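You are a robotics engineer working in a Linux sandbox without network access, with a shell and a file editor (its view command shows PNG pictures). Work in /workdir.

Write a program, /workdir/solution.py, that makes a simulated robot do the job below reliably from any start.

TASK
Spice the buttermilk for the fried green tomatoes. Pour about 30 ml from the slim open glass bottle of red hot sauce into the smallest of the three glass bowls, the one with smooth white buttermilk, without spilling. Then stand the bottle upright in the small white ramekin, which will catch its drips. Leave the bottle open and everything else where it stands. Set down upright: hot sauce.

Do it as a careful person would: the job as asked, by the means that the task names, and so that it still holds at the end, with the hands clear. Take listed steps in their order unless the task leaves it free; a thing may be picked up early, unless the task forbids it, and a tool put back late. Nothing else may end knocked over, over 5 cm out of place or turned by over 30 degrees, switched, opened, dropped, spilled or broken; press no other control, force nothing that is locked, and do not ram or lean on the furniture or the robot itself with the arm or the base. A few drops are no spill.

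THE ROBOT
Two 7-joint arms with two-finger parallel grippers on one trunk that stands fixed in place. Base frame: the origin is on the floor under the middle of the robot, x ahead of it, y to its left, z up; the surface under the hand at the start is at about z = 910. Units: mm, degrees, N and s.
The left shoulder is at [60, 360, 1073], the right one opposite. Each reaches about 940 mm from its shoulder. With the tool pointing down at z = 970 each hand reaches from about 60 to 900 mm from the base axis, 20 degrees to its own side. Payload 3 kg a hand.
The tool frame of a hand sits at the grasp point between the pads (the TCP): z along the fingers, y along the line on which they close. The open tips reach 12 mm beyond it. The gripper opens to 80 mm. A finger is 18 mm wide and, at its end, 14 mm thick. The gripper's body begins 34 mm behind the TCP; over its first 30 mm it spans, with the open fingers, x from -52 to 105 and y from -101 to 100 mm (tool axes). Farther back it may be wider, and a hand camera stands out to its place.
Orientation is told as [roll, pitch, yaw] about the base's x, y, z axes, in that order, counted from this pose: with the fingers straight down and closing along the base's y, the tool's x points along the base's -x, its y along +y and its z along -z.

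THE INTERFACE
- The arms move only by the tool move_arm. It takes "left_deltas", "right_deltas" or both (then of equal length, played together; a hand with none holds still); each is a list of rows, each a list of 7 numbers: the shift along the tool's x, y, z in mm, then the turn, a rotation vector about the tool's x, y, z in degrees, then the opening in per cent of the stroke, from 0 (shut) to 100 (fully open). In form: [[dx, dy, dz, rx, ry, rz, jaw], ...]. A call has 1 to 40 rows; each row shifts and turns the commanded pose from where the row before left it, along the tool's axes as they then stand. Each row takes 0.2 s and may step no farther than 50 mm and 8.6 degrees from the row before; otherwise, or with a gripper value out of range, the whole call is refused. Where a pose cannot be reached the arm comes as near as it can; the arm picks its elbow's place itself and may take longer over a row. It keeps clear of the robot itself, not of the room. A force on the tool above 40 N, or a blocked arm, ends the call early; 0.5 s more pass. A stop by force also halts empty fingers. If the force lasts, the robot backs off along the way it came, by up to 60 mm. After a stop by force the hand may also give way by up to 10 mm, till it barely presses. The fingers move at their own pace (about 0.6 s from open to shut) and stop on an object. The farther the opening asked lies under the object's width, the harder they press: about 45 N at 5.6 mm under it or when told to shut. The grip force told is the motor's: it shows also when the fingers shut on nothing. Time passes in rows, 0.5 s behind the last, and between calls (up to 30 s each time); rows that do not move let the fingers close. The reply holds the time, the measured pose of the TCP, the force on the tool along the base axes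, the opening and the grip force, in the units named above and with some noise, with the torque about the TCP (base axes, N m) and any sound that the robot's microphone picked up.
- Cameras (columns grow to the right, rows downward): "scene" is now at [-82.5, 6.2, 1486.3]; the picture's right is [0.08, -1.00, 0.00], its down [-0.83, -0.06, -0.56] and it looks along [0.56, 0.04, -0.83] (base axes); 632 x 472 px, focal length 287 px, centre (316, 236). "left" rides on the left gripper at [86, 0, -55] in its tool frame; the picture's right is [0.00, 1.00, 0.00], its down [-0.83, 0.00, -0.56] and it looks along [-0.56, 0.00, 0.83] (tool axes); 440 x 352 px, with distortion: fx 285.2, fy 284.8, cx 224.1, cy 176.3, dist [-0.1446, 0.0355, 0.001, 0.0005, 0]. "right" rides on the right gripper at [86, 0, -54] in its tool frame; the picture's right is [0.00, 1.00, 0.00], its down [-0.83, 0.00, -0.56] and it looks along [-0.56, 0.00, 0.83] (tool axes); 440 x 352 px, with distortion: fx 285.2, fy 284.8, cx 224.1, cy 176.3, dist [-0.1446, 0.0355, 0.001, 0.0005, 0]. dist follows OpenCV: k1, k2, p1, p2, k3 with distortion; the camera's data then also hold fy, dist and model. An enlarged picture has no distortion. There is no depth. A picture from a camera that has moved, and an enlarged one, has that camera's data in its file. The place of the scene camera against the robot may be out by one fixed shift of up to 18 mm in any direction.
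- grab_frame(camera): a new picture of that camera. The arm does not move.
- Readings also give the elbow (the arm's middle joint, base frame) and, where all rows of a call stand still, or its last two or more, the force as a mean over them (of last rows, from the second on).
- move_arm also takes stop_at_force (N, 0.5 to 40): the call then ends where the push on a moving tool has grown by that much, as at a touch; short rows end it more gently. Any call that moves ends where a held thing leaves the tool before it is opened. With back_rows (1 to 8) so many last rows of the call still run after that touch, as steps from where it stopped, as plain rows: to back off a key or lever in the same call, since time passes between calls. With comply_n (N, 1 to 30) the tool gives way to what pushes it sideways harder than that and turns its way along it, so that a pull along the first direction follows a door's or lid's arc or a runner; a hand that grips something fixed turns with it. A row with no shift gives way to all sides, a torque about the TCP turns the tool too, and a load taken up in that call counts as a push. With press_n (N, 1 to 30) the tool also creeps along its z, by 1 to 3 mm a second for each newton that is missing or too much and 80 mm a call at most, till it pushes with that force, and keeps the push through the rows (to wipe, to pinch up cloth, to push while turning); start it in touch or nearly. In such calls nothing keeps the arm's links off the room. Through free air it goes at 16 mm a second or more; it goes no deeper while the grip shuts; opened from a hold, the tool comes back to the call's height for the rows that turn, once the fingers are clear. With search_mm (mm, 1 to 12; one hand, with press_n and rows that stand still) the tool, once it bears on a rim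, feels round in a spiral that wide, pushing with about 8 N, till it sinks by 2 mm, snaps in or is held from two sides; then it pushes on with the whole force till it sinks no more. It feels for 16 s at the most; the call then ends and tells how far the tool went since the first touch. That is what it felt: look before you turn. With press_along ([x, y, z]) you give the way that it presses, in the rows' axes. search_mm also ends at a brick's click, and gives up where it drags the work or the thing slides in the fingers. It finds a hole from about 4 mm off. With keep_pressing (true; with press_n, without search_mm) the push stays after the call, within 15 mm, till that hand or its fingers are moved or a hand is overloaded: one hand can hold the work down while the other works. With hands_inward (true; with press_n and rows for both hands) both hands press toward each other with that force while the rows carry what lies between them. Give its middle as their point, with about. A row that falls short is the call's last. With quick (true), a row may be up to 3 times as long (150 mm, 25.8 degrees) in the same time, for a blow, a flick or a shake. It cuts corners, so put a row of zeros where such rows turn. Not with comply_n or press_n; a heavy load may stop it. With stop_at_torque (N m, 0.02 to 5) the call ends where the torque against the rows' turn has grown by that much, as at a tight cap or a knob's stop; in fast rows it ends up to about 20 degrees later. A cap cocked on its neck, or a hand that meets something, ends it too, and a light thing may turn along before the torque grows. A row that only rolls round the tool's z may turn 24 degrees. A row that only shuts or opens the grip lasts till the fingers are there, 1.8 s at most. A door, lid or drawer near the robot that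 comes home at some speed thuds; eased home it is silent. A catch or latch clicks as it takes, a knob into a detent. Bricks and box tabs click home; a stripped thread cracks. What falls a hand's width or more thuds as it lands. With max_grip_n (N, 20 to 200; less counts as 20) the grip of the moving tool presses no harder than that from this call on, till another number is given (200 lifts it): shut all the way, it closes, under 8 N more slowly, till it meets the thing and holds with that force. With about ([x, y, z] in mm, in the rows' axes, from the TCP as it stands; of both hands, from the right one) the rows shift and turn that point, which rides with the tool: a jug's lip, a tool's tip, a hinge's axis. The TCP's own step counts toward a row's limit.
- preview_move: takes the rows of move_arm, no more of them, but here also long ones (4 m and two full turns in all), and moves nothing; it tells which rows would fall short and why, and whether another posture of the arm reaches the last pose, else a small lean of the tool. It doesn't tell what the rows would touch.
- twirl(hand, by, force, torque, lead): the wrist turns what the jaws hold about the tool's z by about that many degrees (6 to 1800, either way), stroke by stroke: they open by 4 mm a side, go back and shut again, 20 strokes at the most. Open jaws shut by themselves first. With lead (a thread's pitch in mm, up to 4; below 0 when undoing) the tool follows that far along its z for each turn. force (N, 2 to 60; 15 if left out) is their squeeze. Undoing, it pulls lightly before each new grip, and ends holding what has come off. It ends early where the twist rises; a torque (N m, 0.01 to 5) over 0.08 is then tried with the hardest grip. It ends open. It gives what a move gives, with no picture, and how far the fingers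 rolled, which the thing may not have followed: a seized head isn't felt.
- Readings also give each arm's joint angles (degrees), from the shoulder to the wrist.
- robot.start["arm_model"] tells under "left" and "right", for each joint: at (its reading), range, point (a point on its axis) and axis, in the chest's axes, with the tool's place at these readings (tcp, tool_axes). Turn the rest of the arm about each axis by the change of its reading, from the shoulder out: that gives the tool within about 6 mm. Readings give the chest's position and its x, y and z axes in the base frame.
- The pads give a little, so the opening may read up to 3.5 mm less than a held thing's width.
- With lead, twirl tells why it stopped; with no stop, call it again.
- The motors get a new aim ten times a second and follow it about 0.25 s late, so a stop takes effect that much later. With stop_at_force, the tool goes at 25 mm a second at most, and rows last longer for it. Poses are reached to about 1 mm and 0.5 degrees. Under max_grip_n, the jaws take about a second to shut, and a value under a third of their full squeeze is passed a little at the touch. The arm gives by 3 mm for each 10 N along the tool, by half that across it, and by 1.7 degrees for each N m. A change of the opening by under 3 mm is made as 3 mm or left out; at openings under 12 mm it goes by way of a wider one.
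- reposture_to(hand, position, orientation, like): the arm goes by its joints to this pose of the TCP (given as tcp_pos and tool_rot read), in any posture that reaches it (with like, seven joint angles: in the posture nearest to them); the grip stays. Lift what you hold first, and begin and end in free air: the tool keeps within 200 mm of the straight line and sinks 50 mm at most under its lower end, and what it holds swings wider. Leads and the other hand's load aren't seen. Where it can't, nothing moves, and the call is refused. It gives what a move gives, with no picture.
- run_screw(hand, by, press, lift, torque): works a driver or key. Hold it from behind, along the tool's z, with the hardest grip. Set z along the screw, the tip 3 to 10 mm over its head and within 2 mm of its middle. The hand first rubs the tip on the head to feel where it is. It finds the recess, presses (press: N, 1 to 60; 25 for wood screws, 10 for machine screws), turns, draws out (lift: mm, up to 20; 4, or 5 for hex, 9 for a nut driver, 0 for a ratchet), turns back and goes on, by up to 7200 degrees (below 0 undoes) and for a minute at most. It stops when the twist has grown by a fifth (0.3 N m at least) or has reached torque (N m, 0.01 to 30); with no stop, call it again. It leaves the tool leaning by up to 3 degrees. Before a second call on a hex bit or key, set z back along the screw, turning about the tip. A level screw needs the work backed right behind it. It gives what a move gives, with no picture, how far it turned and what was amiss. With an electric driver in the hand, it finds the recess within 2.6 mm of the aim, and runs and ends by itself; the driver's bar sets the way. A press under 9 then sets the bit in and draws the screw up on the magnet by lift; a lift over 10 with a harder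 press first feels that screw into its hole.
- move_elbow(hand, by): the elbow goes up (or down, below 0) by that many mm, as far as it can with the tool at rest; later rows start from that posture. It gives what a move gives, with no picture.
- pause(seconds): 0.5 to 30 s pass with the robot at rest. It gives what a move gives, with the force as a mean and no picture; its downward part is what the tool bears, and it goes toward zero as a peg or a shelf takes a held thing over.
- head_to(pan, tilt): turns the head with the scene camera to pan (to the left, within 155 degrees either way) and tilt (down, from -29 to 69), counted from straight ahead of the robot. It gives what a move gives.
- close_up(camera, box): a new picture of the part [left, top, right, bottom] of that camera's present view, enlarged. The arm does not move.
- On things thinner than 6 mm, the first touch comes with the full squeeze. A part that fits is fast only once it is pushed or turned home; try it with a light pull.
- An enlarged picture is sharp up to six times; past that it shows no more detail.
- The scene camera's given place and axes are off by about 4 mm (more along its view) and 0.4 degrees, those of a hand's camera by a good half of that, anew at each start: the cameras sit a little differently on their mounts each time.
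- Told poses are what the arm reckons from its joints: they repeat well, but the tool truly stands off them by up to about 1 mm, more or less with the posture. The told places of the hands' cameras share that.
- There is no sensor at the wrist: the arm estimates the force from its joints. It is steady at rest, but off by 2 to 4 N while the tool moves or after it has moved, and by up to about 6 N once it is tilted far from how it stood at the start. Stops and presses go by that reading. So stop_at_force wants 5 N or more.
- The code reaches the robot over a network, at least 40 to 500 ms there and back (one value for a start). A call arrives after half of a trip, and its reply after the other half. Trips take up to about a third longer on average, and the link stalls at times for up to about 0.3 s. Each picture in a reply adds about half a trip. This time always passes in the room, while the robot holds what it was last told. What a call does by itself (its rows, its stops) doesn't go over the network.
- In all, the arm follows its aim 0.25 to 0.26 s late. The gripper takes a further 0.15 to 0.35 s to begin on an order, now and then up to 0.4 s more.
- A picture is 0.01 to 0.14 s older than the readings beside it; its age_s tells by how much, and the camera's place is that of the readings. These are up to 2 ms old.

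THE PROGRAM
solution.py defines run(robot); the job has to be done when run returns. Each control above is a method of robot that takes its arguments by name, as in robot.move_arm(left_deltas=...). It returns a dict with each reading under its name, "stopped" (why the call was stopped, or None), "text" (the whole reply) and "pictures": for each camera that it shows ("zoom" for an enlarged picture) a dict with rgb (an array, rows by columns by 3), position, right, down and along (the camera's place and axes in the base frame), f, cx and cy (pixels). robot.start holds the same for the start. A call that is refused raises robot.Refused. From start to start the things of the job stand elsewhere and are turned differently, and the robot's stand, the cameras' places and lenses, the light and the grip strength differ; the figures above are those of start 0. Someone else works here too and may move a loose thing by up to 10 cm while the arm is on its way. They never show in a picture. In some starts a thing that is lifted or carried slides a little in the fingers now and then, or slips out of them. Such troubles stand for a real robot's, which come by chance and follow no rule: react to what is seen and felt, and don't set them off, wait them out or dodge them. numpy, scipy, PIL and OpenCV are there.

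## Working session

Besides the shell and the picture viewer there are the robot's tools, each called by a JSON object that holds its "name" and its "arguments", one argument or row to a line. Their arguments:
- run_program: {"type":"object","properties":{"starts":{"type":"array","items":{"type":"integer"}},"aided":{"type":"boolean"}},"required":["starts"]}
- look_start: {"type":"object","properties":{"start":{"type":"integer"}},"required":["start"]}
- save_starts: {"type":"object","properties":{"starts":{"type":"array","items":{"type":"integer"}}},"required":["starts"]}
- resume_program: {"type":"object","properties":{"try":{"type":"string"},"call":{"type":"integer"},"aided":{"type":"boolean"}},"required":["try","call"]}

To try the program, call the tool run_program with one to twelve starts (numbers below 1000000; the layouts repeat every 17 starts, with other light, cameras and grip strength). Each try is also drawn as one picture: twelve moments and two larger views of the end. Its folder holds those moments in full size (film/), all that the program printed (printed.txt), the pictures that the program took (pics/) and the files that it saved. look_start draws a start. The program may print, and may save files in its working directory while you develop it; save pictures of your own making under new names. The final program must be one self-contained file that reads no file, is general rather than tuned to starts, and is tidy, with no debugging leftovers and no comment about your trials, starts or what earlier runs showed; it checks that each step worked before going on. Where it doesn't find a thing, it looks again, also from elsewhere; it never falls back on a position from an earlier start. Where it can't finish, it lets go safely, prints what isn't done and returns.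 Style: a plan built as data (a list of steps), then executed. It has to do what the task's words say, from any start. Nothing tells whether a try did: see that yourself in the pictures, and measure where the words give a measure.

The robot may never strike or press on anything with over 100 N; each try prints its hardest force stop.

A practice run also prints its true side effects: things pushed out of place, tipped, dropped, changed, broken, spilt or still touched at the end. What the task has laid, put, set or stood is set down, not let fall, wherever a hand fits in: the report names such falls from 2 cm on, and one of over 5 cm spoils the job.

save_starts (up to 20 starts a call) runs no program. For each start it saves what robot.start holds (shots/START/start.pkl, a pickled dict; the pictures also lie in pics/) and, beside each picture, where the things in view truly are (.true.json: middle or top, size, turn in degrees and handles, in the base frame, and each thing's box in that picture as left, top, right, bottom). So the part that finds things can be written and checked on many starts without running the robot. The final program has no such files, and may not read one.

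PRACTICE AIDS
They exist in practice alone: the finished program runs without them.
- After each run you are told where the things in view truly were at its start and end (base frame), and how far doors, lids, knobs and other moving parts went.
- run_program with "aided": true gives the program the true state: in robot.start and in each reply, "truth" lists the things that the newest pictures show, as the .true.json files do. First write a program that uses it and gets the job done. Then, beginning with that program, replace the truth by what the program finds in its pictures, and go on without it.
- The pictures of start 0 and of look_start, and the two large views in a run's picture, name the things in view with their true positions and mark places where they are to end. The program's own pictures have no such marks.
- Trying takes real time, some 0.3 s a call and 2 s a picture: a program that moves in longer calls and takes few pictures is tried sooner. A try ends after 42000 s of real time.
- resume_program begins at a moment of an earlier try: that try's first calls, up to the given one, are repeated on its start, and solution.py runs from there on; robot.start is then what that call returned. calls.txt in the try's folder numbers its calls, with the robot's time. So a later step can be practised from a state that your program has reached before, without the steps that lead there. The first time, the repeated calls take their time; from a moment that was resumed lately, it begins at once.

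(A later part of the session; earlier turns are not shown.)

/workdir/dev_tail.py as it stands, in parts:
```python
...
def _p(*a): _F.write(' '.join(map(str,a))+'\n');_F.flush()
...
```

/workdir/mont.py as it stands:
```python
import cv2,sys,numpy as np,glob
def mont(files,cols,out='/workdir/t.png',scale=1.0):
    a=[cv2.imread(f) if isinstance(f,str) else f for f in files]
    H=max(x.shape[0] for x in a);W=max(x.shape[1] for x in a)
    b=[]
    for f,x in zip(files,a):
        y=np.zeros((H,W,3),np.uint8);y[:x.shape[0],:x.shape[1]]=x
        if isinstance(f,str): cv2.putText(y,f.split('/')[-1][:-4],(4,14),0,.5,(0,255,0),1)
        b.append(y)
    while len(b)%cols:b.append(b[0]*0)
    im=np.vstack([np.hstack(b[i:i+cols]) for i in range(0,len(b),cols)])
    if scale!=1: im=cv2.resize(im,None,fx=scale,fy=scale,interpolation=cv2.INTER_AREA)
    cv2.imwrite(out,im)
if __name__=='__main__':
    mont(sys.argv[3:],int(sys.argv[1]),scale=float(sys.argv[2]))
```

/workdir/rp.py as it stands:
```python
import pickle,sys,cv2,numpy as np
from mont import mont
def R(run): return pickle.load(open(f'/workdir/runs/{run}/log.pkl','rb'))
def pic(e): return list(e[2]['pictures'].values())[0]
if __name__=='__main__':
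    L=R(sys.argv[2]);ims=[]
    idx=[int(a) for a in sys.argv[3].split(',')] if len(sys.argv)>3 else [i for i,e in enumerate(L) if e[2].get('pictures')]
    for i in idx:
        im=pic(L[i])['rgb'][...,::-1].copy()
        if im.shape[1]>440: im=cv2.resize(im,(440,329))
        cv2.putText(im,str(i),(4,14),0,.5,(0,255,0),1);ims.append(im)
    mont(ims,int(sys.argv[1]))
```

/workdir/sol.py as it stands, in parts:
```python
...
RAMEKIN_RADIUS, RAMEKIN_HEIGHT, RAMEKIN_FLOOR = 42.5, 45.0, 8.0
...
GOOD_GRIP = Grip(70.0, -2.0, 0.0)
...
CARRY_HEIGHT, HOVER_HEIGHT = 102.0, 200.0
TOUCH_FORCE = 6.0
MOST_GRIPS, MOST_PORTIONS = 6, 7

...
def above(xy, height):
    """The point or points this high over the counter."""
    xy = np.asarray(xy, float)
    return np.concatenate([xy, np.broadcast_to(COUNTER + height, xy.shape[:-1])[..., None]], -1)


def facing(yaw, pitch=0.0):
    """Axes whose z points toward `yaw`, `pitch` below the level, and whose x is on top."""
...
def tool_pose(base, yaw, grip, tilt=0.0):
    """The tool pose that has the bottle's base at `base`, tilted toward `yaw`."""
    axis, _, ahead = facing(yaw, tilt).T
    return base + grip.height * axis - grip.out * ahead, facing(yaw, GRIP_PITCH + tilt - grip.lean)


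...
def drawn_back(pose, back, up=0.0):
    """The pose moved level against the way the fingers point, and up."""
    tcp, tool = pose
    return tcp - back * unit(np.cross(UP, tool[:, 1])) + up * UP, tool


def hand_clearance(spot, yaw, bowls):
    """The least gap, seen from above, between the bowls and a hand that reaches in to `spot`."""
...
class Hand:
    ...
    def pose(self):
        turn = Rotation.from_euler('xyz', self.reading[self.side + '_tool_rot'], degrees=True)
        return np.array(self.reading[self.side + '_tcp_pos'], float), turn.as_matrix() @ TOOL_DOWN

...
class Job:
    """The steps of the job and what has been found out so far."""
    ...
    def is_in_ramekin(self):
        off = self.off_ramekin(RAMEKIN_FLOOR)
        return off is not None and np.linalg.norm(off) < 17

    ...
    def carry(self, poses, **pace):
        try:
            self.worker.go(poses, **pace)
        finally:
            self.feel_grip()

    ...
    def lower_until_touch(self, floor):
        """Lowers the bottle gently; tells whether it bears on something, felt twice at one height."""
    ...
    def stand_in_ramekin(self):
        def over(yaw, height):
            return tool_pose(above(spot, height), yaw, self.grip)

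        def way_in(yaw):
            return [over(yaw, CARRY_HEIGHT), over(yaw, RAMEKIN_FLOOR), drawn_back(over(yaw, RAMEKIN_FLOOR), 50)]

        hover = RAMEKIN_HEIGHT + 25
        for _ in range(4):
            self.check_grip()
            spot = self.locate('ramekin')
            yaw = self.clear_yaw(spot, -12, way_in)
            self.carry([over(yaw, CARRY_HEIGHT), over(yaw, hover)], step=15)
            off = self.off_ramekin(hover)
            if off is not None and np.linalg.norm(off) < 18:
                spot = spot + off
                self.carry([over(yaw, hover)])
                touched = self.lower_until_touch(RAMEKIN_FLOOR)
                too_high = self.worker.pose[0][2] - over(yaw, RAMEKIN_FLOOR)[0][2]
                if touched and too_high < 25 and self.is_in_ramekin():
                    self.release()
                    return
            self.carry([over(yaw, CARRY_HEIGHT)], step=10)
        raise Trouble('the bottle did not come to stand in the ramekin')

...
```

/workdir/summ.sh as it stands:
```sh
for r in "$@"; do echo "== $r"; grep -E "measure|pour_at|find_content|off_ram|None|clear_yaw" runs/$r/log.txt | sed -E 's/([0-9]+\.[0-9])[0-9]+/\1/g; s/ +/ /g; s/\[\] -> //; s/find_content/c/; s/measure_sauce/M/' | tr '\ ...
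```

```bash
cd /workdir && python3 - <<'EOF'
s=open('sol.py').read()
def rep(a,b):
    global s
    assert s.count(a)==1,(s.count(a),a)
    s=s.replace(a,b)
rep('''                spot = spot + off
                self.carry([over(yaw, hover)])
                touched = self.lower_until_touch(RAMEKIN_FLOOR)
                too_high = self.worker.pose[0][2] - over(yaw, RAMEKIN_FLOOR)[0][2]
                if touched and too_high < 25 and self.is_in_ramekin():
''','''                spot = spot + off - PALM_ROOM * facing(yaw)[:2, 2]
                self.carry([over(yaw, hover)])
                touched = self.lower_until_touch(RAMEKIN_FLOOR)
                too_high = self.worker.pose[0][2] - over(yaw, RAMEKIN_FLOOR)[0][2]
                is_down = (touched and too_high < 25) or not self.worker.held_width
                if is_down and self.is_in_ramekin():
''')
rep('''TOUCH_FORCE = 6.0
''','''PALM_ROOM = 3.0  # the bottle stands this far short of the ramekin's middle, so the palm clears the rim
TOUCH_FORCE = 6.0
''')
open('sol.py','w').write(s)
EOF
cat sol.py dev_tail.py > solution.py
```

```text
(no output)
```

{"name": "run_program", "arguments": {
  "starts": [107,108,109,110,111,112,113,114,115,116,117]
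}}

```text
start 107: the program ran to its end; ended at 127 s after 97 calls; force stops 0; side effects: none; picture: runs/014_start107/film.png
truly, at the start (base frame, mm): hot sauce bottle middle [332.0, 75.0, 995.0], turned 128.0 degrees; buttermilk bowl middle [428.0, -29.0, 949.0], turned 90.0 degrees; sauce bowl middle [361.0, -204.0, 933.0], turned 170.0 degrees; flour bowl middle [540.0, -250.0, 963.0], turned 90.0 degrees; whisk middle [600.0, -425.0, 937.0], turned 180.0 degrees; dredging fork middle [745.0, -300.0, 921.0], turned 94.0 degrees; crumb bowl middle [429.0, 166.0, 956.0], turned 90.0 degrees; teaspoon middle [715.0, -170.0, 917.0], turned 176.0 degrees; green tomato slice middle [584.0, 115.0, 921.0], turned 137.0 degrees; dial thermometer middle [357.0, 459.0, 1029.0], turned -11.0 degrees; green tomato slice middle [587.0, 43.0, 920.0], turned -176.0 degrees; green tomato slice middle [594.0, 190.0, 920.0], turned 90.0 degrees; salt jar cap middle [342.0, -405.0, 969.0], turned 102.0 degrees; green tomato slice middle [597.0, -43.0, 920.0], turned -129.0 degrees; green tomato slice middle [706.0, -53.0, 920.0], turned 59.0 degrees; baking tray middle [659.0, 76.0, 922.0], turned 88.0 degrees
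truly, at the end (base frame, mm): hot sauce bottle middle [361.0, -205.0, 1003.0], turned 96.0 degrees; buttermilk bowl middle [428.0, -29.0, 949.0], turned 90.0 degrees; sauce bowl middle [361.0, -204.0, 933.0], turned 170.0 degrees; hot sauce cap middle [330.0, -310.0, 917.0], turned 90.0 degrees; salt jar cap middle [342.0, -405.0, 969.0], turned 102.0 degrees; salt jar middle [342.0, -405.0, 942.0], turned 102.0 degrees; flour bowl middle [540.0, -250.0, 963.0], turned 90.0 degrees; green tomato slice middle [597.0, -43.0, 920.0], turned -129.0 degrees; crumb bowl middle [429.0, 166.0, 956.0], turned 90.0 degrees
Done: about 33 ml poured, and the bottle stands in the ramekin.

start 108: the program ran to its end; ended at 142 s after 97 calls; force stops 0; side effects: none; picture: runs/014_start108/film.png
truly, at the start (base frame, mm): hot sauce bottle middle [332.0, 125.0, 995.0], turned 128.0 degrees; buttermilk bowl middle [428.0, 21.0, 949.0], turned 90.0 degrees; sauce bowl middle [321.0, -130.0, 933.0], turned 87.0 degrees; crumb bowl middle [429.0, 216.0, 956.0], turned 90.0 degrees; green tomato slice middle [584.0, 165.0, 921.0], turned 137.0 degrees; dial thermometer middle [357.0, 509.0, 1029.0], turned -11.0 degrees; green tomato slice middle [587.0, 93.0, 920.0], turned -176.0 degrees; flour bowl middle [540.0, -200.0, 963.0], turned 90.0 degrees; green tomato slice middle [594.0, 240.0, 920.0], turned 90.0 degrees; baking tray middle [659.0, 126.0, 922.0], turned 88.0 degrees; paper towel middle [659.0, 127.0, 914.0], its own corners [[766.0, -52.0, 915.0], [776.0, 300.0, 914.0], [552.0, 306.0, 914.0], [542.0, -46.0, 914.0]], 100% lying open; salt jar cap middle [342.0, -355.0, 969.0], turned 102.0 degrees; green tomato slice middle [597.0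, 7.0, 920.0], turned -129.0 degrees; green tomato slice middle [707.0, 156.0, 920.0], turned -35.0 degrees; green tomato slice middle [700.0, 241.0, 920.0], turned -82.0 degrees; green tomato slice middle [696.0, 76.0, 920.0], turned 12.0 degrees
truly, at the end (base frame, mm): hot sauce bottle middle [316.0, -128.0, 1003.0], turned 96.0 degrees; buttermilk bowl middle [428.0, 20.0, 949.0], turned 90.0 degrees; sauce bowl middle [321.0, -130.0, 933.0], turned 87.0 degrees; hot sauce cap middle [330.0, -260.0, 917.0], turned 90.0 degrees; salt jar cap middle [342.0, -355.0, 969.0], turned 102.0 degrees; flour bowl middle [540.0, -200.0, 963.0], turned 90.0 degrees; salt jar middle [342.0, -355.0, 942.0], turned 102.0 degrees; green tomato slice middle [597.0, 7.0, 920.0], turned -129.0 degrees
Done: about 34 ml poured, and the bottle stands in the ramekin.

start 109: the program ran to its end; ended at 191 s after 112 calls; force stops 0; side effects: none; picture: runs/014_start109/film.png
truly, at the start (base frame, mm): hot sauce bottle middle [382.0, 175.0, 995.0], turned 128.0 degrees; buttermilk bowl middle [478.0, 71.0, 949.0], turned 90.0 degrees; sauce bowl middle [399.0, -112.0, 933.0], turned 156.0 degrees; crumb bowl middle [479.0, 266.0, 956.0], turned 90.0 degrees; dial thermometer middle [407.0, 559.0, 1029.0], turned -11.0 degrees; green tomato slice middle [644.0, 290.0, 920.0], turned 90.0 degrees; green tomato slice middle [634.0, 215.0, 921.0], turned 137.0 degrees; flour bowl middle [590.0, -150.0, 963.0], turned 90.0 degrees; green tomato slice middle [637.0, 143.0, 920.0], turned -176.0 degrees; green tomato slice middle [750.0, 291.0, 920.0], turned -82.0 degrees; baking tray middle [709.0, 176.0, 922.0], turned 88.0 degrees; paper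 towel middle [709.0, 177.0, 914.0], its own corners [[816.0, -2.0, 915.0], [826.0, 350.0, 914.0], [602.0, 356.0, 914.0], [592.0, 4.0, 914.0]], 100% lying open; green tomato slice middle [757.0, 206.0, 920.0], turned -35.0 degrees; salt jar cap middle [392.0, -305.0, 969.0], turned 102.0 degrees; glass lid middle [480.0, 637.0, 1093.0], turned 71.0 degrees; green tomato slice middle [746.0, 126.0, 920.0], turned 12.0 degrees
truly, at the end (base frame, mm): hot sauce bottle middle [398.0, -111.0, 1004.0], turned 96.0 degrees; buttermilk bowl middle [478.0, 71.0, 949.0], turned 90.0 degrees; sauce bowl middle [399.0, -112.0, 933.0], turned 156.0 degrees; hot sauce cap middle [380.0, -210.0, 917.0], turned 90.0 degrees; salt jar cap middle [392.0, -305.0, 969.0], turned 102.0 degrees; salt jar middle [392.0, -305.0, 942.0], turned 102.0 degrees; flour bowl middle [590.0, -150.0, 963.0], turned 90.0 degrees; green tomato slice middle [647.0, 57.0, 920.0], turned -129.0 degrees
Gripping anew: the bottle has slipped in the fingers.
Done: about 33 ml poured, and the bottle stands in the ramekin.

start 110: the program ran to its end; ended at 102 s after 81 calls; force stops 0; side effects: none; picture: runs/014_start110/film.png
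truly, at the start (base frame, mm): hot sauce bottle middle [382.0, 75.0, 995.0], turned 128.0 degrees; buttermilk bowl middle [478.0, -29.0, 949.0], turned 90.0 degrees; sauce bowl middle [396.0, -215.0, 933.0], turned 51.0 degrees; crumb bowl middle [479.0, 166.0, 956.0], turned 90.0 degrees; dial thermometer middle [407.0, 459.0, 1029.0], turned -11.0 degrees; flour bowl middle [590.0, -250.0, 963.0], turned 90.0 degrees; salt jar cap middle [392.0, -405.0, 969.0], turned 102.0 degrees; green tomato slice middle [634.0, 115.0, 921.0], turned 137.0 degrees; green tomato slice middle [644.0, 190.0, 920.0], turned 90.0 degrees; green tomato slice middle [637.0, 43.0, 920.0], turned -176.0 degrees; hot sauce cap middle [380.0, -310.0, 917.0], turned 90.0 degrees; salt jar middle [392.0, -405.0, 942.0], turned 102.0 degrees; green tomato slice middle [647.0, -43.0, 920.0], turned -129.0 degrees; baking tray middle [709.0, 76.0, 922.0], turned 88.0 degrees; paper towel middle [709.0, 77.0, 914.0], its own corners [[816.0, -102.0, 915.0], [826.0, 250.0, 914.0], [602.0, 256.0, 914.0], [592.0, -96.0, 914.0]], 100% lying open; glass lid middle [480.0, 537.0, 1093.0], turned 71.0 degrees
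truly, at the end (base frame, mm): hot sauce bottle middle [392.0, -215.0, 1003.0], turned 96.0 degrees; buttermilk bowl middle [478.0, -29.0, 949.0], turned 90.0 degrees; sauce bowl middle [396.0, -215.0, 933.0], turned 51.0 degrees; hot sauce cap middle [380.0, -310.0, 917.0], turned 90.0 degrees; salt jar cap middle [392.0, -405.0, 969.0], turned 102.0 degrees; salt jar middle [392.0, -405.0, 942.0], turned 102.0 degrees; flour bowl middle [590.0, -250.0, 963.0], turned 90.0 degrees; green tomato slice middle [647.0, -43.0, 920.0], turned -129.0 degrees
Done: about 30 ml poured, and the bottle stands in the ramekin.

start 111: the program ran to its end; ended at 99 s after 81 calls; force stops 0; side effects: none; picture: runs/014_start111/film.png
truly, at the start (base frame, mm): hot sauce bottle middle [332.0, 125.0, 995.0], turned 128.0 degrees; buttermilk bowl middle [428.0, 21.0, 949.0], turned 90.0 degrees; sauce bowl middle [331.0, -155.0, 933.0], turned 48.0 degrees; green tomato slice middle [584.0, 165.0, 921.0], turned 137.0 degrees; green tomato slice middle [594.0, 241.0, 920.0], turned 90.0 degrees; flour bowl middle [540.0, -200.0, 963.0], turned 90.0 degrees; crumb bowl middle [429.0, 216.0, 956.0], turned 90.0 degrees; green tomato slice middle [587.0, 93.0, 920.0], turned -176.0 degrees; baking tray middle [659.0, 126.0, 922.0], turned 88.0 degrees; green tomato slice middle [700.0, 241.0, 920.0], turned -82.0 degrees; paper towel middle [659.0, 127.0, 914.0], its own corners [[766.0, -52.0, 915.0], [776.0, 300.0, 914.0], [552.0, 306.0, 914.0], [542.0, -46.0, 914.0]], 100% lying open; green tomato slice middle [707.0, 156.0, 920.0], turned -35.0 degrees; whisk middle [600.0, -375.0, 937.0], turned -180.0 degrees; green tomato slice middle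 [696.0, 76.0, 920.0], turned 12.0 degrees; salt jar cap middle [342.0, -355.0, 969.0], turned 102.0 degrees; dial thermometer middle [357.0, 509.0, 1029.0], turned -10.0 degrees
truly, at the end (base frame, mm): hot sauce bottle middle [328.0, -155.0, 1003.0], turned 96.0 degrees; buttermilk bowl middle [428.0, 21.0, 949.0], turned 90.0 degrees; sauce bowl middle [331.0, -155.0, 933.0], turned 48.0 degrees; hot sauce cap middle [330.0, -260.0, 917.0], turned 90.0 degrees; salt jar cap middle [342.0, -355.0, 969.0], turned 102.0 degrees; salt jar middle [342.0, -355.0, 942.0], turned 102.0 degrees; flour bowl middle [540.0, -200.0, 963.0], turned 90.0 degrees; green tomato slice middle [597.0, 8.0, 920.0], turned -129.0 degrees
Done: about 28 ml poured, and the bottle stands in the ramekin.

start 112: the program ran to its end; ended at 127 s after 101 calls; force stops 0; side effects: none; picture: runs/014_start112/film.png
truly, at the start (base frame, mm): hot sauce bottle middle [282.0, 175.0, 995.0], turned 128.0 degrees; buttermilk bowl middle [378.0, 71.0, 949.0], turned 90.0 degrees; sauce bowl middle [302.0, -131.0, 933.0], turned 72.0 degrees; flour bowl middle [490.0, -150.0, 963.0], turned 90.0 degrees; whisk middle [550.0, -325.0, 937.0], turned -180.0 degrees; dial thermometer middle [307.0, 559.0, 1029.0], turned -10.0 degrees; crumb bowl middle [379.0, 266.0, 956.0], turned 90.0 degrees; green tomato slice middle [544.0, 291.0, 920.0], turned 90.0 degrees; dredging fork middle [695.0, -200.0, 921.0], turned 94.0 degrees; teaspoon middle [665.0, -70.0, 917.0], turned 176.0 degrees; salt jar cap middle [292.0, -305.0, 969.0], turned 102.0 degrees; green tomato slice middle [534.0, 215.0, 921.0], turned 137.0 degrees; green tomato slice middle [650.0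, 291.0, 920.0], turned -82.0 degrees; glass lid middle [380.0, 637.0, 1093.0], turned 71.0 degrees; salt jar middle [292.0, -305.0, 942.0], turned 102.0 degrees; green tomato slice middle [537.0, 143.0, 920.0], turned -176.0 degrees
truly, at the end (base frame, mm): hot sauce bottle middle [301.0, -130.0, 1003.0], turned 94.0 degrees; buttermilk bowl middle [378.0, 71.0, 949.0], turned 90.0 degrees; sauce bowl middle [302.0, -131.0, 933.0], turned 72.0 degrees; hot sauce cap middle [280.0, -210.0, 917.0], turned 90.0 degrees; salt jar cap middle [292.0, -305.0, 969.0], turned 102.0 degrees; salt jar middle [292.0, -305.0, 942.0], turned 102.0 degrees; flour bowl middle [490.0, -150.0, 963.0], turned 90.0 degrees; green tomato slice middle [547.0, 58.0, 920.0], turned -129.0 degrees; teaspoon middle [665.0, -70.0, 917.0], turned 176.0 degrees
Done: about 34 ml poured, and the bottle stands in the ramekin.

start 113: the program ran to its end; ended at 167 s after 102 calls; force stops 0; side effects: none; picture: runs/014_start113/film.png
truly, at the start (base frame, mm): hot sauce bottle middle [332.0, 125.0, 995.0], turned 128.0 degrees; buttermilk bowl middle [428.0, 21.0, 949.0], turned 90.0 degrees; sauce bowl middle [348.0, -158.0, 933.0], turned -8.0 degrees; flour bowl middle [540.0, -200.0, 963.0], turned 90.0 degrees; dial thermometer middle [357.0, 509.0, 1029.0], turned -11.0 degrees; green tomato slice middle [594.0, 240.0, 920.0], turned 90.0 degrees; crumb bowl middle [429.0, 216.0, 956.0], turned 90.0 degrees; glass lid middle [430.0, 587.0, 1093.0], turned 71.0 degrees; salt jar cap middle [342.0, -355.0, 969.0], turned 102.0 degrees; green tomato slice middle [584.0, 165.0, 921.0], turned 137.0 degrees; green tomato slice middle [700.0, 241.0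, 920.0], turned -82.0 degrees; hot sauce cap middle [330.0, -260.0, 917.0], turned 90.0 degrees; salt jar middle [342.0, -355.0, 942.0], turned 102.0 degrees; green tomato slice middle [707.0, 156.0, 920.0], turned -35.0 degrees; baking tray middle [659.0, 126.0, 922.0], turned 88.0 degrees; paper towel middle [659.0, 127.0, 914.0], its own corners [[766.0, -52.0, 915.0], [776.0, 300.0, 914.0], [552.0, 306.0, 914.0], [542.0, -46.0, 914.0]], 100% lying open
truly, at the end (base frame, mm): hot sauce bottle middle [348.0, -158.0, 1003.0], turned 96.0 degrees; buttermilk bowl middle [428.0, 21.0, 949.0], turned 90.0 degrees; sauce bowl middle [348.0, -158.0, 933.0], turned -8.0 degrees; hot sauce cap middle [330.0, -260.0, 917.0], turned 90.0 degrees; salt jar cap middle [342.0, -355.0, 969.0], turned 102.0 degrees; salt jar middle [342.0, -355.0, 942.0], turned 102.0 degrees; flour bowl middle [540.0, -200.0, 963.0], turned 90.0 degrees; green tomato slice middle [597.0, 7.0, 920.0], turned -129.0 degrees
Gripping anew: the bottle has slid in the fingers.
Done: about 30 ml poured, and the bottle stands in the ramekin.

start 114: the program ran to its end; ended at 178 s after 118 calls; force stops 0; side effects: none; picture: runs/014_start114/film.png
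truly, at the start (base frame, mm): hot sauce bottle middle [332.0, 175.0, 995.0], turned 128.0 degrees; buttermilk bowl middle [428.0, 71.0, 949.0], turned 90.0 degrees; sauce bowl middle [356.0, -116.0, 933.0], turned -84.0 degrees; dial thermometer middle [357.0, 559.0, 1029.0], turned -11.0 degrees; flour bowl middle [540.0, -150.0, 963.0], turned 90.0 degrees; glass lid middle [430.0, 637.0, 1093.0], turned 71.0 degrees; green tomato slice middle [594.0, 290.0, 920.0], turned 90.0 degrees; crumb bowl middle [429.0, 266.0, 956.0], turned 90.0 degrees; green tomato slice middle [700.0, 291.0, 920.0], turned -82.0 degrees; green tomato slice middle [584.0, 215.0, 921.0], turned 137.0 degrees; salt jar cap middle [342.0, -305.0, 969.0], turned 102.0 degrees; electric skillet middle [432.0, 631.0, 992.0], turned 90.0 degrees; green tomato slice middle [707.0, 206.0, 920.0], turned -35.0 degrees; hot sauce cap middle [330.0, -210.0, 917.0], turned 90.0 degrees; baking tray middle [659.0, 176.0, 922.0], turned 88.0 degrees; paper towel middle [659.0, 177.0, 914.0], its own corners [[766.0, -2.0, 915.0], [776.0, 350.0, 914.0], [552.0, 356.0, 914.0], [542.0, 4.0, 914.0]], 100% lying open
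truly, at the end (base frame, mm): hot sauce bottle middle [354.0, -114.0, 1003.0], turned 96.0 degrees; buttermilk bowl middle [428.0, 71.0, 949.0], turned 90.0 degrees; sauce bowl middle [356.0, -116.0, 933.0], turned -84.0 degrees; hot sauce cap middle [330.0, -210.0, 917.0], turned 90.0 degrees; salt jar cap middle [342.0, -305.0, 969.0], turned 102.0 degrees; salt jar middle [342.0, -305.0, 942.0], turned 102.0 degrees; flour bowl middle [540.0, -150.0, 963.0], turned 90.0 degrees; green tomato slice middle [597.0, 57.0, 920.0], turned -129.0 degrees
Gripping anew: the bottle has slid in the fingers.
Done: about 31 ml poured, and the bottle stands in the ramekin.

start 115: the program ran to its end; ended at 126 s after 98 calls; force stops 0; side effects: none; picture: runs/014_start115/film.png
truly, at the start (base frame, mm): hot sauce bottle middle [382.0, 125.0, 995.0], turned 128.0 degrees; buttermilk bowl middle [478.0, 21.0, 949.0], turned 90.0 degrees; sauce bowl middle [384.0, -155.0, 933.0], turned -148.0 degrees; flour bowl middle [590.0, -200.0, 963.0], turned 90.0 degrees; dial thermometer middle [407.0, 509.0, 1029.0], turned -11.0 degrees; salt jar cap middle [392.0, -355.0, 969.0], turned 102.0 degrees; crumb bowl middle [479.0, 216.0, 956.0], turned 90.0 degrees; hot sauce cap middle [380.0, -260.0, 917.0], turned 90.0 degrees; salt jar middle [392.0, -355.0, 942.0], turned 102.0 degrees; whisk middle [650.0, -375.0, 937.0], turned 180.0 degrees; green tomato slice middle [634.0, 165.0, 921.0], turned 137.0 degrees; green tomato slice middle [647.0, 7.0, 920.0], turned -129.0 degrees; teaspoon middle [765.0, -120.0, 917.0], turned 176.0 degrees; green tomato slice middle [644.0, 240.0, 920.0], turned 90.0 degrees; green tomato slice middle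 [637.0, 93.0, 920.0], turned -176.0 degrees
truly, at the end (base frame, mm): hot sauce bottle middle [381.0, -153.0, 1003.0], turned 96.0 degrees; buttermilk bowl middle [478.0, 21.0, 949.0], turned 90.0 degrees; sauce bowl middle [384.0, -155.0, 933.0], turned -148.0 degrees; hot sauce cap middle [380.0, -260.0, 917.0], turned 90.0 degrees; salt jar cap middle [392.0, -355.0, 969.0], turned 102.0 degrees; salt jar middle [392.0, -355.0, 942.0], turned 102.0 degrees; flour bowl middle [590.0, -200.0, 963.0], turned 90.0 degrees; green tomato slice middle [647.0, 7.0, 920.0], turned -129.0 degrees
Gripping anew: the bottle has slipped in the fingers.
Done: about 30 ml poured, and the bottle stands in the ramekin.

start 116: the program ran to its end; ended at 129 s after 82 calls; force stops 0; side effects: none; picture: runs/014_start116/film.png
truly, at the start (base frame, mm): hot sauce bottle middle [332.0, 175.0, 995.0], turned 128.0 degrees; buttermilk bowl middle [428.0, 71.0, 949.0], turned 90.0 degrees; sauce bowl middle [321.0, -112.0, 933.0], turned -2.0 degrees; flour bowl middle [540.0, -150.0, 963.0], turned 90.0 degrees; green tomato slice middle [594.0, 291.0, 920.0], turned 90.0 degrees; green tomato slice middle [584.0, 215.0, 921.0], turned 137.0 degrees; crumb bowl middle [429.0, 266.0, 956.0], turned 90.0 degrees; green tomato slice middle [700.0, 291.0, 920.0], turned -82.0 degrees; green tomato slice middle [706.0, 206.0, 920.0], turned -35.0 degrees; baking tray middle [659.0, 176.0, 922.0], turned 88.0 degrees; green tomato slice middle [587.0, 143.0, 920.0], turned -176.0 degrees; paper towel middle [659.0, 177.0, 914.0], its own corners [[766.0, -2.0, 915.0], [776.0, 350.0, 914.0], [552.0, 356.0, 914.0], [542.0, 4.0, 914.0]], 100%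 lying open; dial thermometer middle [357.0, 559.0, 1029.0], turned -10.0 degrees; green tomato slice middle [696.0, 126.0, 920.0], turned 12.0 degrees; salt jar cap middle [342.0, -305.0, 969.0], turned 102.0 degrees; whisk middle [600.0, -325.0, 937.0], turned -180.0 degrees
truly, at the end (base frame, mm): hot sauce bottle middle [319.0, -112.0, 1003.0], turned 96.0 degrees; buttermilk bowl middle [428.0, 71.0, 949.0], turned 90.0 degrees; sauce bowl middle [321.0, -112.0, 933.0], turned -2.0 degrees; hot sauce cap middle [330.0, -210.0, 917.0], turned 90.0 degrees; salt jar cap middle [342.0, -305.0, 969.0], turned 102.0 degrees; salt jar middle [342.0, -305.0, 942.0], turned 102.0 degrees; flour bowl middle [540.0, -150.0, 963.0], turned 90.0 degrees; green tomato slice middle [597.0, 58.0, 920.0], turned -129.0 degrees
Done: about 29 ml poured, and the bottle stands in the ramekin.

start 117: the program ran to its end; ended at 168 s after 97 calls; force stops 0; side effects: none; picture: runs/014_start117/film.png
truly, at the start (base frame, mm): hot sauce bottle middle [282.0, 75.0, 995.0], turned 128.0 degrees; buttermilk bowl middle [378.0, -29.0, 949.0], turned 90.0 degrees; sauce bowl middle [286.0, -191.0, 933.0], turned -21.0 degrees; flour bowl middle [490.0, -250.0, 963.0], turned 90.0 degrees; crumb bowl middle [379.0, 166.0, 956.0], turned 90.0 degrees; dial thermometer middle [307.0, 459.0, 1029.0], turned -10.0 degrees; whisk middle [550.0, -425.0, 937.0], turned -180.0 degrees; dredging fork middle [695.0, -300.0, 921.0], turned 94.0 degrees; green tomato slice middle [534.0, 115.0, 921.0], turned 137.0 degrees; green tomato slice middle [544.0, 191.0, 920.0], turned 90.0 degrees; green tomato slice middle [537.0, 43.0, 920.0], turned -176.0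 degrees; teaspoon middle [665.0, -170.0, 917.0], turned 176.0 degrees; baking tray middle [609.0, 76.0, 922.0], turned 88.0 degrees; paper towel middle [609.0, 77.0, 914.0], its own corners [[716.0, -102.0, 915.0], [726.0, 250.0, 914.0], [502.0, 256.0, 914.0], [492.0, -96.0, 914.0]], 100% lying open; green tomato slice middle [650.0, 191.0, 920.0], turned -82.0 degrees; green tomato slice middle [657.0, 106.0, 920.0], turned -35.0 degrees
truly, at the end (base frame, mm): hot sauce bottle middle [284.0, -190.0, 1003.0], turned 96.0 degrees; buttermilk bowl middle [378.0, -29.0, 949.0], turned 90.0 degrees; sauce bowl middle [286.0, -191.0, 933.0], turned -21.0 degrees; hot sauce cap middle [280.0, -310.0, 917.0], turned 90.0 degrees; salt jar cap middle [292.0, -405.0, 969.0], turned 102.0 degrees; salt jar middle [292.0, -405.0, 942.0], turned 102.0 degrees; flour bowl middle [490.0, -250.0, 963.0], turned 90.0 degrees; green tomato slice middle [547.0, -42.0, 920.0], turned -129.0 degrees; crumb bowl middle [379.0, 166.0, 956.0], turned 90.0 degrees
Done: about 32 ml poured, and the bottle stands in the ramekin.
```

```bash
cd /workdir && bash summ.sh 014_start107 014_start108 014_start109 014_start110 014_start111 014_start112 014_start113 014_start114 014_start115 014_start116 014_start117 | sed -E 's/ c \[[a-z0-9.]+\] ->//g; s/off_ramekin[^;]*;//g; s/clear_yaw[^;]*;//g'
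```

```text
== 014_start107
  91.0; 91.5; M 91.2 [68.1 -1.1 -0.8] terr 0.0; pour_at [87.5, 91.2] -> True; 74.1; 74.7; M 74.4 [69.2 -1.4 -1.2] terr 0.0; pour_at [89.1, 74.4] -> True; 63.8; 64.3; M 64.1 [68.7 -1.1 -1. ] terr 0.3; pour_at [89.4, 64.1] -> True; 58.1; 58.6; M 58.4 [68.7 -1.1 -0.8] terr 0.6;    

== 014_start108
  116.6; 115.6; M 116.1 [82.1 -2.7 -2.2] terr 0.0; pour_at [84.6, 116.1] -> True; 100.5; 99.9; M 100.2 [82.1 -2.6 -1.8] terr 0.0; pour_at [86.3, 100.2] -> True; 91.8; 91.5; M 91.7 [82.2 -3. -2.2] terr 0.5; pour_at [87.0, 91.7] -> True; 83.4; 81.7; M 82.6 [82.1 -2.7 -1.8] terr 1.2;    

== 014_start109
   122.6; 122.4; M 122.5 [70.6 -1.4 -2.2] terr 0.0; pour_at [83.7, 122.5] -> True; 106.6; 106.6; M 106.6 [69.8 -1. -2.2] terr 0.0; pour_at [85.6, 106.6] -> True; 95.3; 95.9; M 95.6 [69.8 -1.4 -2. ] terr 0.5; pour_at [86.0, 95.6] -> True; 89.1; 89.3; M 89.2 [70.2 -1.6 -2. ] terr 0.9;    

== 014_start110
  92.6; 92.3; M 92.5 [67.8 -0.9 -1.5] terr 0.0; pour_at [87.4, 92.5] -> True; 80.1; 79.6; M 79.8 [68.9 -1.6 -1.8] terr 0.0; pour_at [89.4, 79.8] -> True; 62.4; 61.9; M 62.2 [68.5 -1.4 -1.5] terr 0.8;    

== 014_start111
  93.1; 92.9; M 93.0 [72.1 -2. -1. ] terr 0.0; pour_at [87.3, 93.0] -> True; 79.3; 79.3; M 79.3 [71.9 -2. -1.5] terr 0.0; pour_at [89.2, 79.3] -> True; 64.3; 64.9; M 64.6 [71.5 -2. -1.2] terr 0.7;    

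== 014_start112
  107.8; 106.8; M 107.3 [71.6 -2.6 -1.2] terr 0.0; pour_at [85.7, 107.3] -> True; 92.3; 91.8; M 92.1 [71.9 -2.9 -0.8] terr 0.0; pour_at [87.4, 92.1] -> True; 80.1; 79.6; M 79.8 [72.3 -2.8 -1. ] terr 0.5; pour_at [87.7, 79.8] -> True; 73.9; 73.3; M 73.6 [71.2 -2.6 -0.8] terr 0.8;    

== 014_start113
   91.8; 91.8; M 91.8 [72.9 -2.8 -1.2] terr 0.0; pour_at [87.5, 91.8] -> True; 77.9; 78.5; M 78.2 [73.1 -2.6 -1.2] terr 0.0; pour_at [89.4, 78.2] -> True; 61.9; 62.4; M 62.2 [72.7 -2.6 -1.2] terr 0.7;    

== 014_start114
   119.2; 117.3; M 118.3 [73.1 -4.7 -2.5] terr 0.0; pour_at [84.3, 118.3] -> True; 101.3; 99.9; M 100.6 [72.5 -3.6 -2.2] terr 0.0; pour_at [85.9, 100.6] -> True; 91.5; 90.4; M 91.0 [71.9 -3.8 -2. ] terr 0.3; pour_at [86.2, 91.0] -> True; 87.4; 86.1; M 86.8 [72.7 -3.8 -2.2] terr 0.6;    

== 014_start115
   96.7; 97.8; M 97.2 [69.2 0.6 -0.8] terr 0.0; pour_at [86.9, 97.2] -> True; 78.2; 79.0; M 78.6 [69.2 0.4 -0.8] terr 0.0; pour_at [88.2, 78.6] -> True; 66.8; 68.4; M 67.6 [68.8 0.9 -0.5] terr 0.1;    

== 014_start116
  107.6; 107.6; M 107.6 [71.8 -2.4 -1.2] terr 0.0; pour_at [85.6, 107.6] -> True; 87.7; 87.4; M 87.6 [71.6 -2. -0.8] terr 0.0; pour_at [86.8, 87.6] -> True; 78.7; 78.5; M 78.6 [71.9 -2. -1.2] terr 0.0;    

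== 014_start117
  107.1; 107.3; M 107.2 [69.4 -1.8 -2. ] terr 0.0; pour_at [85.7, 107.2] -> True; 94.0; 94.0; M 94.0 [69.4 -1.8 -1.8] terr 0.0; pour_at [87.7, 94.0] -> True; 80.6; 80.1; M 80.4 [69.2 -2.2 -1.8] terr 0.8; pour_at [88.1, 80.4] -> True; 74.9; 74.9; M 74.9 [69.3 -2.4 -1.5] terr 1.2;    
```

```bash
cd /workdir && for r in 109 115; do echo == $r; grep -nE "move_arm.* left |find_grip" runs/014_start$r/log.txt | sed -n 4,20p | cut -d: -f2- | cut -c1-170; done; for r in 112 116; do echo == $r; awk '{print $2}' runs/014_start$r/log.txt | grep -cE "preview"; grep -E "preview|head_to|None" runs/014_start$r/log.txt | cut -c1-120; done
```

```text
== 109
     find_grip [] -> [69.4 -1.7  0. ]
20 move_arm 28.9 left 3 [383.8, 177.4, 979.6] [-1.5, 80.0, -161.8] w 39.0 34.2 F [-0.8, -1.0, 1.0] 
21 move_arm 33.3 left 17 [384.3, 177.1, 1081.3] [-1.5, 79.9, -161.9] w 36.3 33.4 F [0.7, 2.8, -1.4] 
22 move_arm 39.5 left 40 [384.1, 177.0, 1022.2] [-1.5, 80.0, -161.9] w 36.3 33.6 F [-0.3, 1.4, 1.0] stopped in row 27 (left hand): the force on the tool changed by as muc
23 move_arm 40.9 left 23 [384.1, 177.1, 1022.1] [-1.5, 80.0, -161.8] w 36.3 33.8 F [-0.4, 1.2, 2.1] stopped in row 2 (left hand): the force on the tool changed by as much
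24 move_arm 42.8 left 3 [384.1, 177.0, 1022.2] [-1.7, 80.0, -162.1] w 61.2 0.1 F [-0.2, 0.6, 1.9] 
25 move_arm 44.8 left 6 [317.9, 153.4, 1022.2] [-1.7, 80.0, -162.0] w 61.2 0.0 F [1.1, 0.3, 1.0] 
29 move_arm 50.0 left 14 [290.4, 145.7, 989.4] [1.7, 80.2, -158.2] w 61.2 0.0 F [-1.2, 1.9, 0.6] 
31 move_arm 53.6 left 6 [337.1, 162.1, 980.2] [-1.7, 79.9, -161.5] w 61.2 0.1 F [-0.6, 1.7, 0.7] 
33 move_arm 57.2 left 7 [383.9, 177.8, 980.0] [1.1, 79.7, -159.3] w 61.2 0.0 F [0.3, 0.1, 1.4] 
     find_grip [] -> [68.2 -0.6 -0.2]
35 move_arm 60.2 left 3 [383.7, 178.1, 980.1] [0.2, 79.8, -160.2] w 39.0 34.1 F [0.4, 1.0, 1.6] 
36 move_arm 64.5 left 17 [383.3, 178.1, 1081.5] [1.8, 80.1, -158.2] w 39.0 33.7 F [0.8, 2.1, -3.2] 
38 move_arm 67.1 left 6 [369.7, 70.5, 1082.6] [-1.6, 79.9, 178.3] w 39.0 33.5 F [0.1, 0.5, -3.2] 
     find_grip [] -> [68.8  0.1 -2.2]
     find_grip [] -> [69.4 -0.9 -2.2]
     find_grip [] -> [68.4 -0.4 -1.8]
== 115
     find_grip [] -> [59.7 -2.7 -0.2]
22 move_arm 22.1 left 3 [384.7, 125.3, 979.9] [-0.7, 79.6, -160.6] w 38.9 34.2 F [-5.0, -3.0, 1.0] 
23 move_arm 26.3 left 18 [385.2, 125.2, 1082.5] [-0.8, 79.8, -160.7] w 30.4 33.7 F [-3.4, -3.8, -2.0] 
24 move_arm 31.1 left 40 [384.8, 125.1, 1036.1] [-0.6, 79.9, -160.5] w 30.4 33.6 F [-3.8, -2.5, 1.4] stopped in row 21 (left hand): the force on the tool changed by as mu
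25 move_arm 32.2 left 29 [384.7, 125.2, 1036.1] [-0.7, 79.8, -160.6] w 30.4 33.3 F [-3.4, -2.5, 1.7] stopped in row 3 (left hand): the force on the tool changed by as muc
26 move_arm 33.7 left 3 [384.7, 125.1, 1036.1] [-0.8, 79.8, -160.7] w 60.4 0.0 F [-3.7, -2.9, 2.1] 
27 move_arm 35.5 left 6 [318.2, 101.1, 1036.3] [-0.6, 79.8, -160.6] w 60.4 0.1 F [-2.8, -3.5, 2.1] 
31 move_arm 39.1 left 14 [285.2, 100.8, 989.9] [0.6, 80.1, -159.3] w 60.4 0.0 F [-4.2, -3.1, 1.7] 
33 move_arm 42.3 left 7 [338.6, 108.6, 979.7] [-0.2, 80.0, -160.1] w 60.4 0.1 F [-3.4, -3.5, 1.2] 
35 move_arm 45.2 left 7 [385.5, 126.1, 979.7] [-0.2, 80.0, -160.1] w 60.4 0.0 F [-3.7, -4.2, 0.7] 
     find_grip [] -> [59.9 -4.4  0. ]
37 move_arm 46.8 left 3 [385.3, 125.9, 979.8] [-0.3, 80.0, -160.2] w 38.9 34.5 F [-3.8, -4.5, 0.8] 
38 move_arm 50.8 left 17 [386.2, 126.2, 1081.1] [-0.3, 80.0, -160.3] w 38.9 33.7 F [-4.2, -3.9, -1.4] 
40 move_arm 52.7 left 6 [368.1, 26.4, 1082.6] [0.1, 79.9, 179.9] w 38.9 33.9 F [-2.8, -4.9, -0.6] 
     find_grip [] -> [61.2 -1.8 -0.8]
     find_grip [] -> [53.9 -0.9  0.2]
     find_grip [] -> [57.  -0.9  0. ]
== 112
6
0 head_to {'pan': 0, 'tilt': 50}
13 preview_move left hand would fall short: row 5, 6 (row 5: the arm would meet the robot's body; short by 28.0 mm and 0
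14 preview_move left hand would fall short: row 6 (row 6: the arm would meet the robot's body; short by 63.0 mm and 0.0 
15 preview_move left hand would fall short: row 5, 6 (row 5: the arm would meet the robot's body; short by 61.0 mm and 0
16 preview_move left hand would fall short: row 5, 6 (row 5: the arm would meet the robot's body; short by 94.0 mm and 0
17 preview_move every row is in reach
90 preview_move every row is in reach
== 116
3
0 head_to {'pan': 0, 'tilt': 50}
13 preview_move left hand would fall short: row 6 (row 6: joint 4 at its end (1 is at the shoulder); short by 68.0 mm an
14 preview_move every row is in reach
71 preview_move every row is in reach
```

```bash
cd /workdir && python3 - <<'EOF'
from rp import R
import glob
for run in sorted(r.split('/')[-1] for r in glob.glob('runs/01[34]_*')):
    L=R(run)
    i=[k for k,e in enumerate(L) if e[0]=='reposture_to'][0]
    j=[k for k,e in enumerate(L) if e[0]=='move_arm' and 'left_deltas' in e[1]]
    g=[k for k in j if L[k][2]['left_grasp_force']>10][0]
    print(run[9:],int(run[9:])%17,L[i][2]['left_tcp_pos'],[round(a) for a in L[i][2]['left_joint angles']],'grip',[round(a) for a in L[g][2]['left_joint angles']],'lift',[round(a) for a in L[g+1][2]['left_joint angles']])
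L=R('014_start112')
for k in range(13,18): print(L[k][2]['text'][:420])
EOF
grep clear_yaw runs/014_start112/log.txt runs/014_start116/log.txt
```

```text
101 16 [189.2, 139.3, 1180.5] [92, -43, 14, 159, -57, 109, -58] grip [77, -20, 5, 173, -74, 85, -27] lift [82, -42, 2, 173, -73, 93, -48]
102 0 [241.7, 96.6, 1179.9] [81, -36, 13, 154, -65, 100, -58] grip [65, -10, 7, 163, -83, 81, -27] lift [68, -29, 5, 163, -80, 83, -46]
103 1 [288.6, 142.3, 1180.0] [78, -46, 6, 162, -72, 94, -62] grip [61, -14, -4, 168, -97, 76, -27] lift [62, -35, -5, 168, -93, 76, -48]
104 2 [187.4, 142.4, 1180.3] [93, -43, 14, 159, -57, 110, -57] grip [76, -21, 6, 174, -74, 84, -27] lift [107, -46, -21, 173, -79, 109, -45]
105 3 [239.4, 92.1, 1180.4] [81, -35, 13, 154, -64, 100, -58] grip [65, -10, 7, 163, -83, 81, -27] lift [68, -29, 5, 164, -80, 83, -46]
106 4 [291.1, 40.5, 1180.2] [76, -24, 8, 146, -71, 95, -57] grip [64, 0, 3, 152, -88, 80, -29] lift [67, -16, 0, 152, -85, 81, -44]
107 5 [240.8, 44.9, 1179.9] [80, -25, 13, 146, -65, 100, -56] grip [67, -3, 8, 155, -80, 83, -28] lift [70, -19, 6, 155, -78, 85, -44]
108 6 [240.5, 91.9, 1180.5] [81, -35, 13, 154, -65, 99, -58] grip [65, -11, 7, 164, -83, 81, -27] lift [68, -30, 4, 164, -80, 83, -46]
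109 7 [289.9, 143.2, 1179.9] [78, -46, 5, 162, -73, 95, -62] grip [65, -14, -7, 168, -97, 77, -27] lift [64, -35, -6, 168, -93, 77, -48]
110 8 [288.7, 42.4, 1179.8] [77, -24, 8, 146, -71, 95, -57] grip [64, -2, 3, 154, -91, 78, -29] lift [66, -18, 0, 154, -88, 78, -45]
111 9 [239.9, 91.1, 1180.5] [81, -35, 13, 154, -64, 100, -58] grip [65, -10, 7, 163, -83, 81, -27] lift [68, -29, 4, 164, -80, 83, -46]
112 10 [194.5, 143.6, 1179.6] [91, -44, 14, 160, -58, 109, -58] grip [74, -18, 8, 171, -71, 86, -26] lift [77, -40, 6, 171, -69, 92, -47]
113 11 [236.6, 93.5, 1179.5] [81, -35, 13, 154, -64, 100, -58] grip [66, -11, 7, 164, -85, 80, -27] lift [69, -30, 5, 165, -81, 82, -46]
114 12 [236.8, 140.1, 1180.2] [84, -46, 12, 161, -64, 101, -61] grip [68, -18, 0, 171, -87, 80, -27] lift [68, -40, 1, 172, -83, 82, -49]
115 13 [285.1, 100.4, 1180.1] [77, -36, 8, 156, -71, 94, -60] grip [63, -7, 0, 160, -91, 78, -28] lift [64, -25, -1, 160, -88, 78, -46]
116 14 [239.3, 141.8, 1179.7] [84, -46, 11, 161, -64, 101, -61] grip [68, -18, 1, 171, -86, 81, -27] lift [68, -40, 1, 172, -83, 83, -49]
117 15 [191.0, 43.8, 1180.2] [82, -24, 19, 144, -59, 105, -54] grip [69, -4, 15, 156, -72, 86, -27] lift [73, -21, 12, 156, -70, 89, -44]
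left hand would fall short: row 5, 6 (row 5: the arm would meet the robot's body; short by 28.0 mm and 0.0 degrees; no clear posture reaches the last pose from here; it does with the tool turned by [2.0, 1.0, 15.0] degrees about the base axes)
left hand would fall short: row 6 (row 6: the arm would meet the robot's body; short by 63.0 mm and 0.0 degrees; another posture of the arm reaches the last pose)
left hand would fall short: row 5, 6 (row 5: the arm would meet the robot's body; short by 61.0 mm and 0.0 degrees; another posture of the arm reaches the last pose)
left hand would fall short: row 5, 6 (row 5: the arm would meet the robot's body; short by 94.0 mm and 0.0 degrees; another posture of the arm reaches the last pose)
every row is in reach
runs/014_start112/log.txt:     clear_yaw [20] -> 23
runs/014_start112/log.txt:     clear_yaw [-12] -> -12
runs/014_start116/log.txt:     clear_yaw [20] -> 20
runs/014_start116/log.txt:     clear_yaw [-12] -> -12
```

```bash
cd /workdir && grep -n reposture runs/014_start112/calls.txt runs/013_start104/calls.txt runs/014_start116/calls.txt; grep -E "find_b" runs/014_start112/log.txt | head -9; python3 - <<'EOF'
from rp import R
L=R('014_start112');print(L[0][2].keys())
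import pickle,glob
from sol import *
spot=np.array([282,175.]);b={'buttermilk':np.array([378,71.]),'crumbs':np.array([379,266.])}
print({y:round(hand_clearance(spot,y,b),1) for y in range(-31,72,3)})
import kin;print([n for n in dir(kin) if not n.startswith('_')])
EOF
grep -n "range" kin.py | head -5
cat > exp2.py <<'EOF'

def run(robot):
    job=Job(robot);w=job.worker
    here=w.pose[0][:2]+100*np.array([np.cos(np.radians(20)),np.sin(np.radians(20))])
    true=np.round((here-[282,175])/50)*50+[282,175]
    for d in ((0,0),(4,4),(-4,4),(-5,-4)):
        spot=true+d
        def behind(yaw, back, up=0.0):
            return drawn_back(tool_pose(above(spot, 0), yaw, GOOD_GRIP), back, up)
        out=[]
        for yaw in range(8,45,3):
            tcp, tool = w.pose
            hover = behind(yaw, 100, HOVER_HEIGHT)
            path=[(np.append(tcp[:2], hover[0][2]), tool), hover, behind(yaw, 100, 10),behind(yaw, 0), behind(yaw, 0, CARRY_HEIGHT)]
            res=''
            for step,turn in ((150,30),(25,8)):
                rows=w.rows(path,step,turn)
                t=robot.preview_move(left_deltas=rows)['text']
                import re
                res+='ok ' if 'every row' in t else '%s/%d%s '%(re.search(r'row (\d+)',t).group(1),len(rows),'B' if 'body' in t else 'J')
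            out.append(f'{yaw}:{res}')
        _p('MAP',spot,'|'.join(out))
EOF
cat sol.py exp2.py dev_tail.py > solution.py
```

```text
runs/014_start112/calls.txt:11:11 11.3 s reposture_to
runs/013_start104/calls.txt:11:11 13.8 s reposture_to
runs/014_start116/calls.txt:11:11 14.0 s reposture_to
     find_bowl ['buttermilk'] -> [393.5  70.8]
     find_bowl ['crumbs'] -> [396.5 275. ]
     find_bowl ['buttermilk'] -> [383.5  70. ]
     find_bowl ['crumbs'] -> [386.5 267.2]
     find_bottle [] -> [285.5 179.5]
     find_bottle [] -> [286.5 177. ]
     find_bowl ['buttermilk'] -> [383.5  70. ]
     find_bottle [] -> [286.5 177. ]
     find_bottle [] -> [281.2 172. ]
dict_keys(['stopped', 'text', 't', 'left_tcp_pos', 'left_tool_rot', 'left_force', 'left_torque', 'left_gripper_width', 'left_grasp_force', 'left_joint angles', 'left_elbow', 'right_tcp_pos', 'right_tool_rot', 'right_force', 'right_torque', 'right_gripper_width', 'right_grasp_force', 'right_joint angles', 'right_elbow', 'chest position', 'chest axes', 'head pan, tilt', 'pictures'])
{-31: np.float64(-25.3), -28: np.float64(-19.8), -25: np.float64(-14.3), -22: np.float64(-12.6), -19: np.float64(-12.1), -16: np.float64(-11.3), -13: np.float64(-10.4), -10: np.float64(-9.3), -7: np.float64(-8.1), -4: np.float64(-6.7), -1: np.float64(-5.2), 2: np.float64(-3.5), 5: np.float64(-1.7), 8: np.float64(0.2), 11: np.float64(2.2), 14: np.float64(4.2), 17: np.float64(6.4), 20: np.float64(6.8), 23: np.float64(1.3), 26: np.float64(-4.2), 29: np.float64(-9.6), 32: np.float64(-15.0), 35: np.float64(-20.2), 38: np.float64(-25.4), 41: np.float64(-30.3), 44: np.float64(-34.9), 47: np.float64(-39.2), 50: np.float64(-42.9), 53: np.float64(-46.0), 56: np.float64(-48.3), 59: np.float64(-50.1), 62: np.float64(-52.4), 65: np.float64(-55.0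), 68: np.float64(-58.0), 71: np.float64(-61.3)}
['CH', 'M', 'R0', 'Ro', 'fk', 'ik', 'least_squares', 'np', 'pickle', 'rot', 'side']
10:    for i in range(7):
17:    rg=np.array(M[h]['range'])
34:        rg=np.array(M[h]['range']);out=[]
35:        for k in range(12):
```

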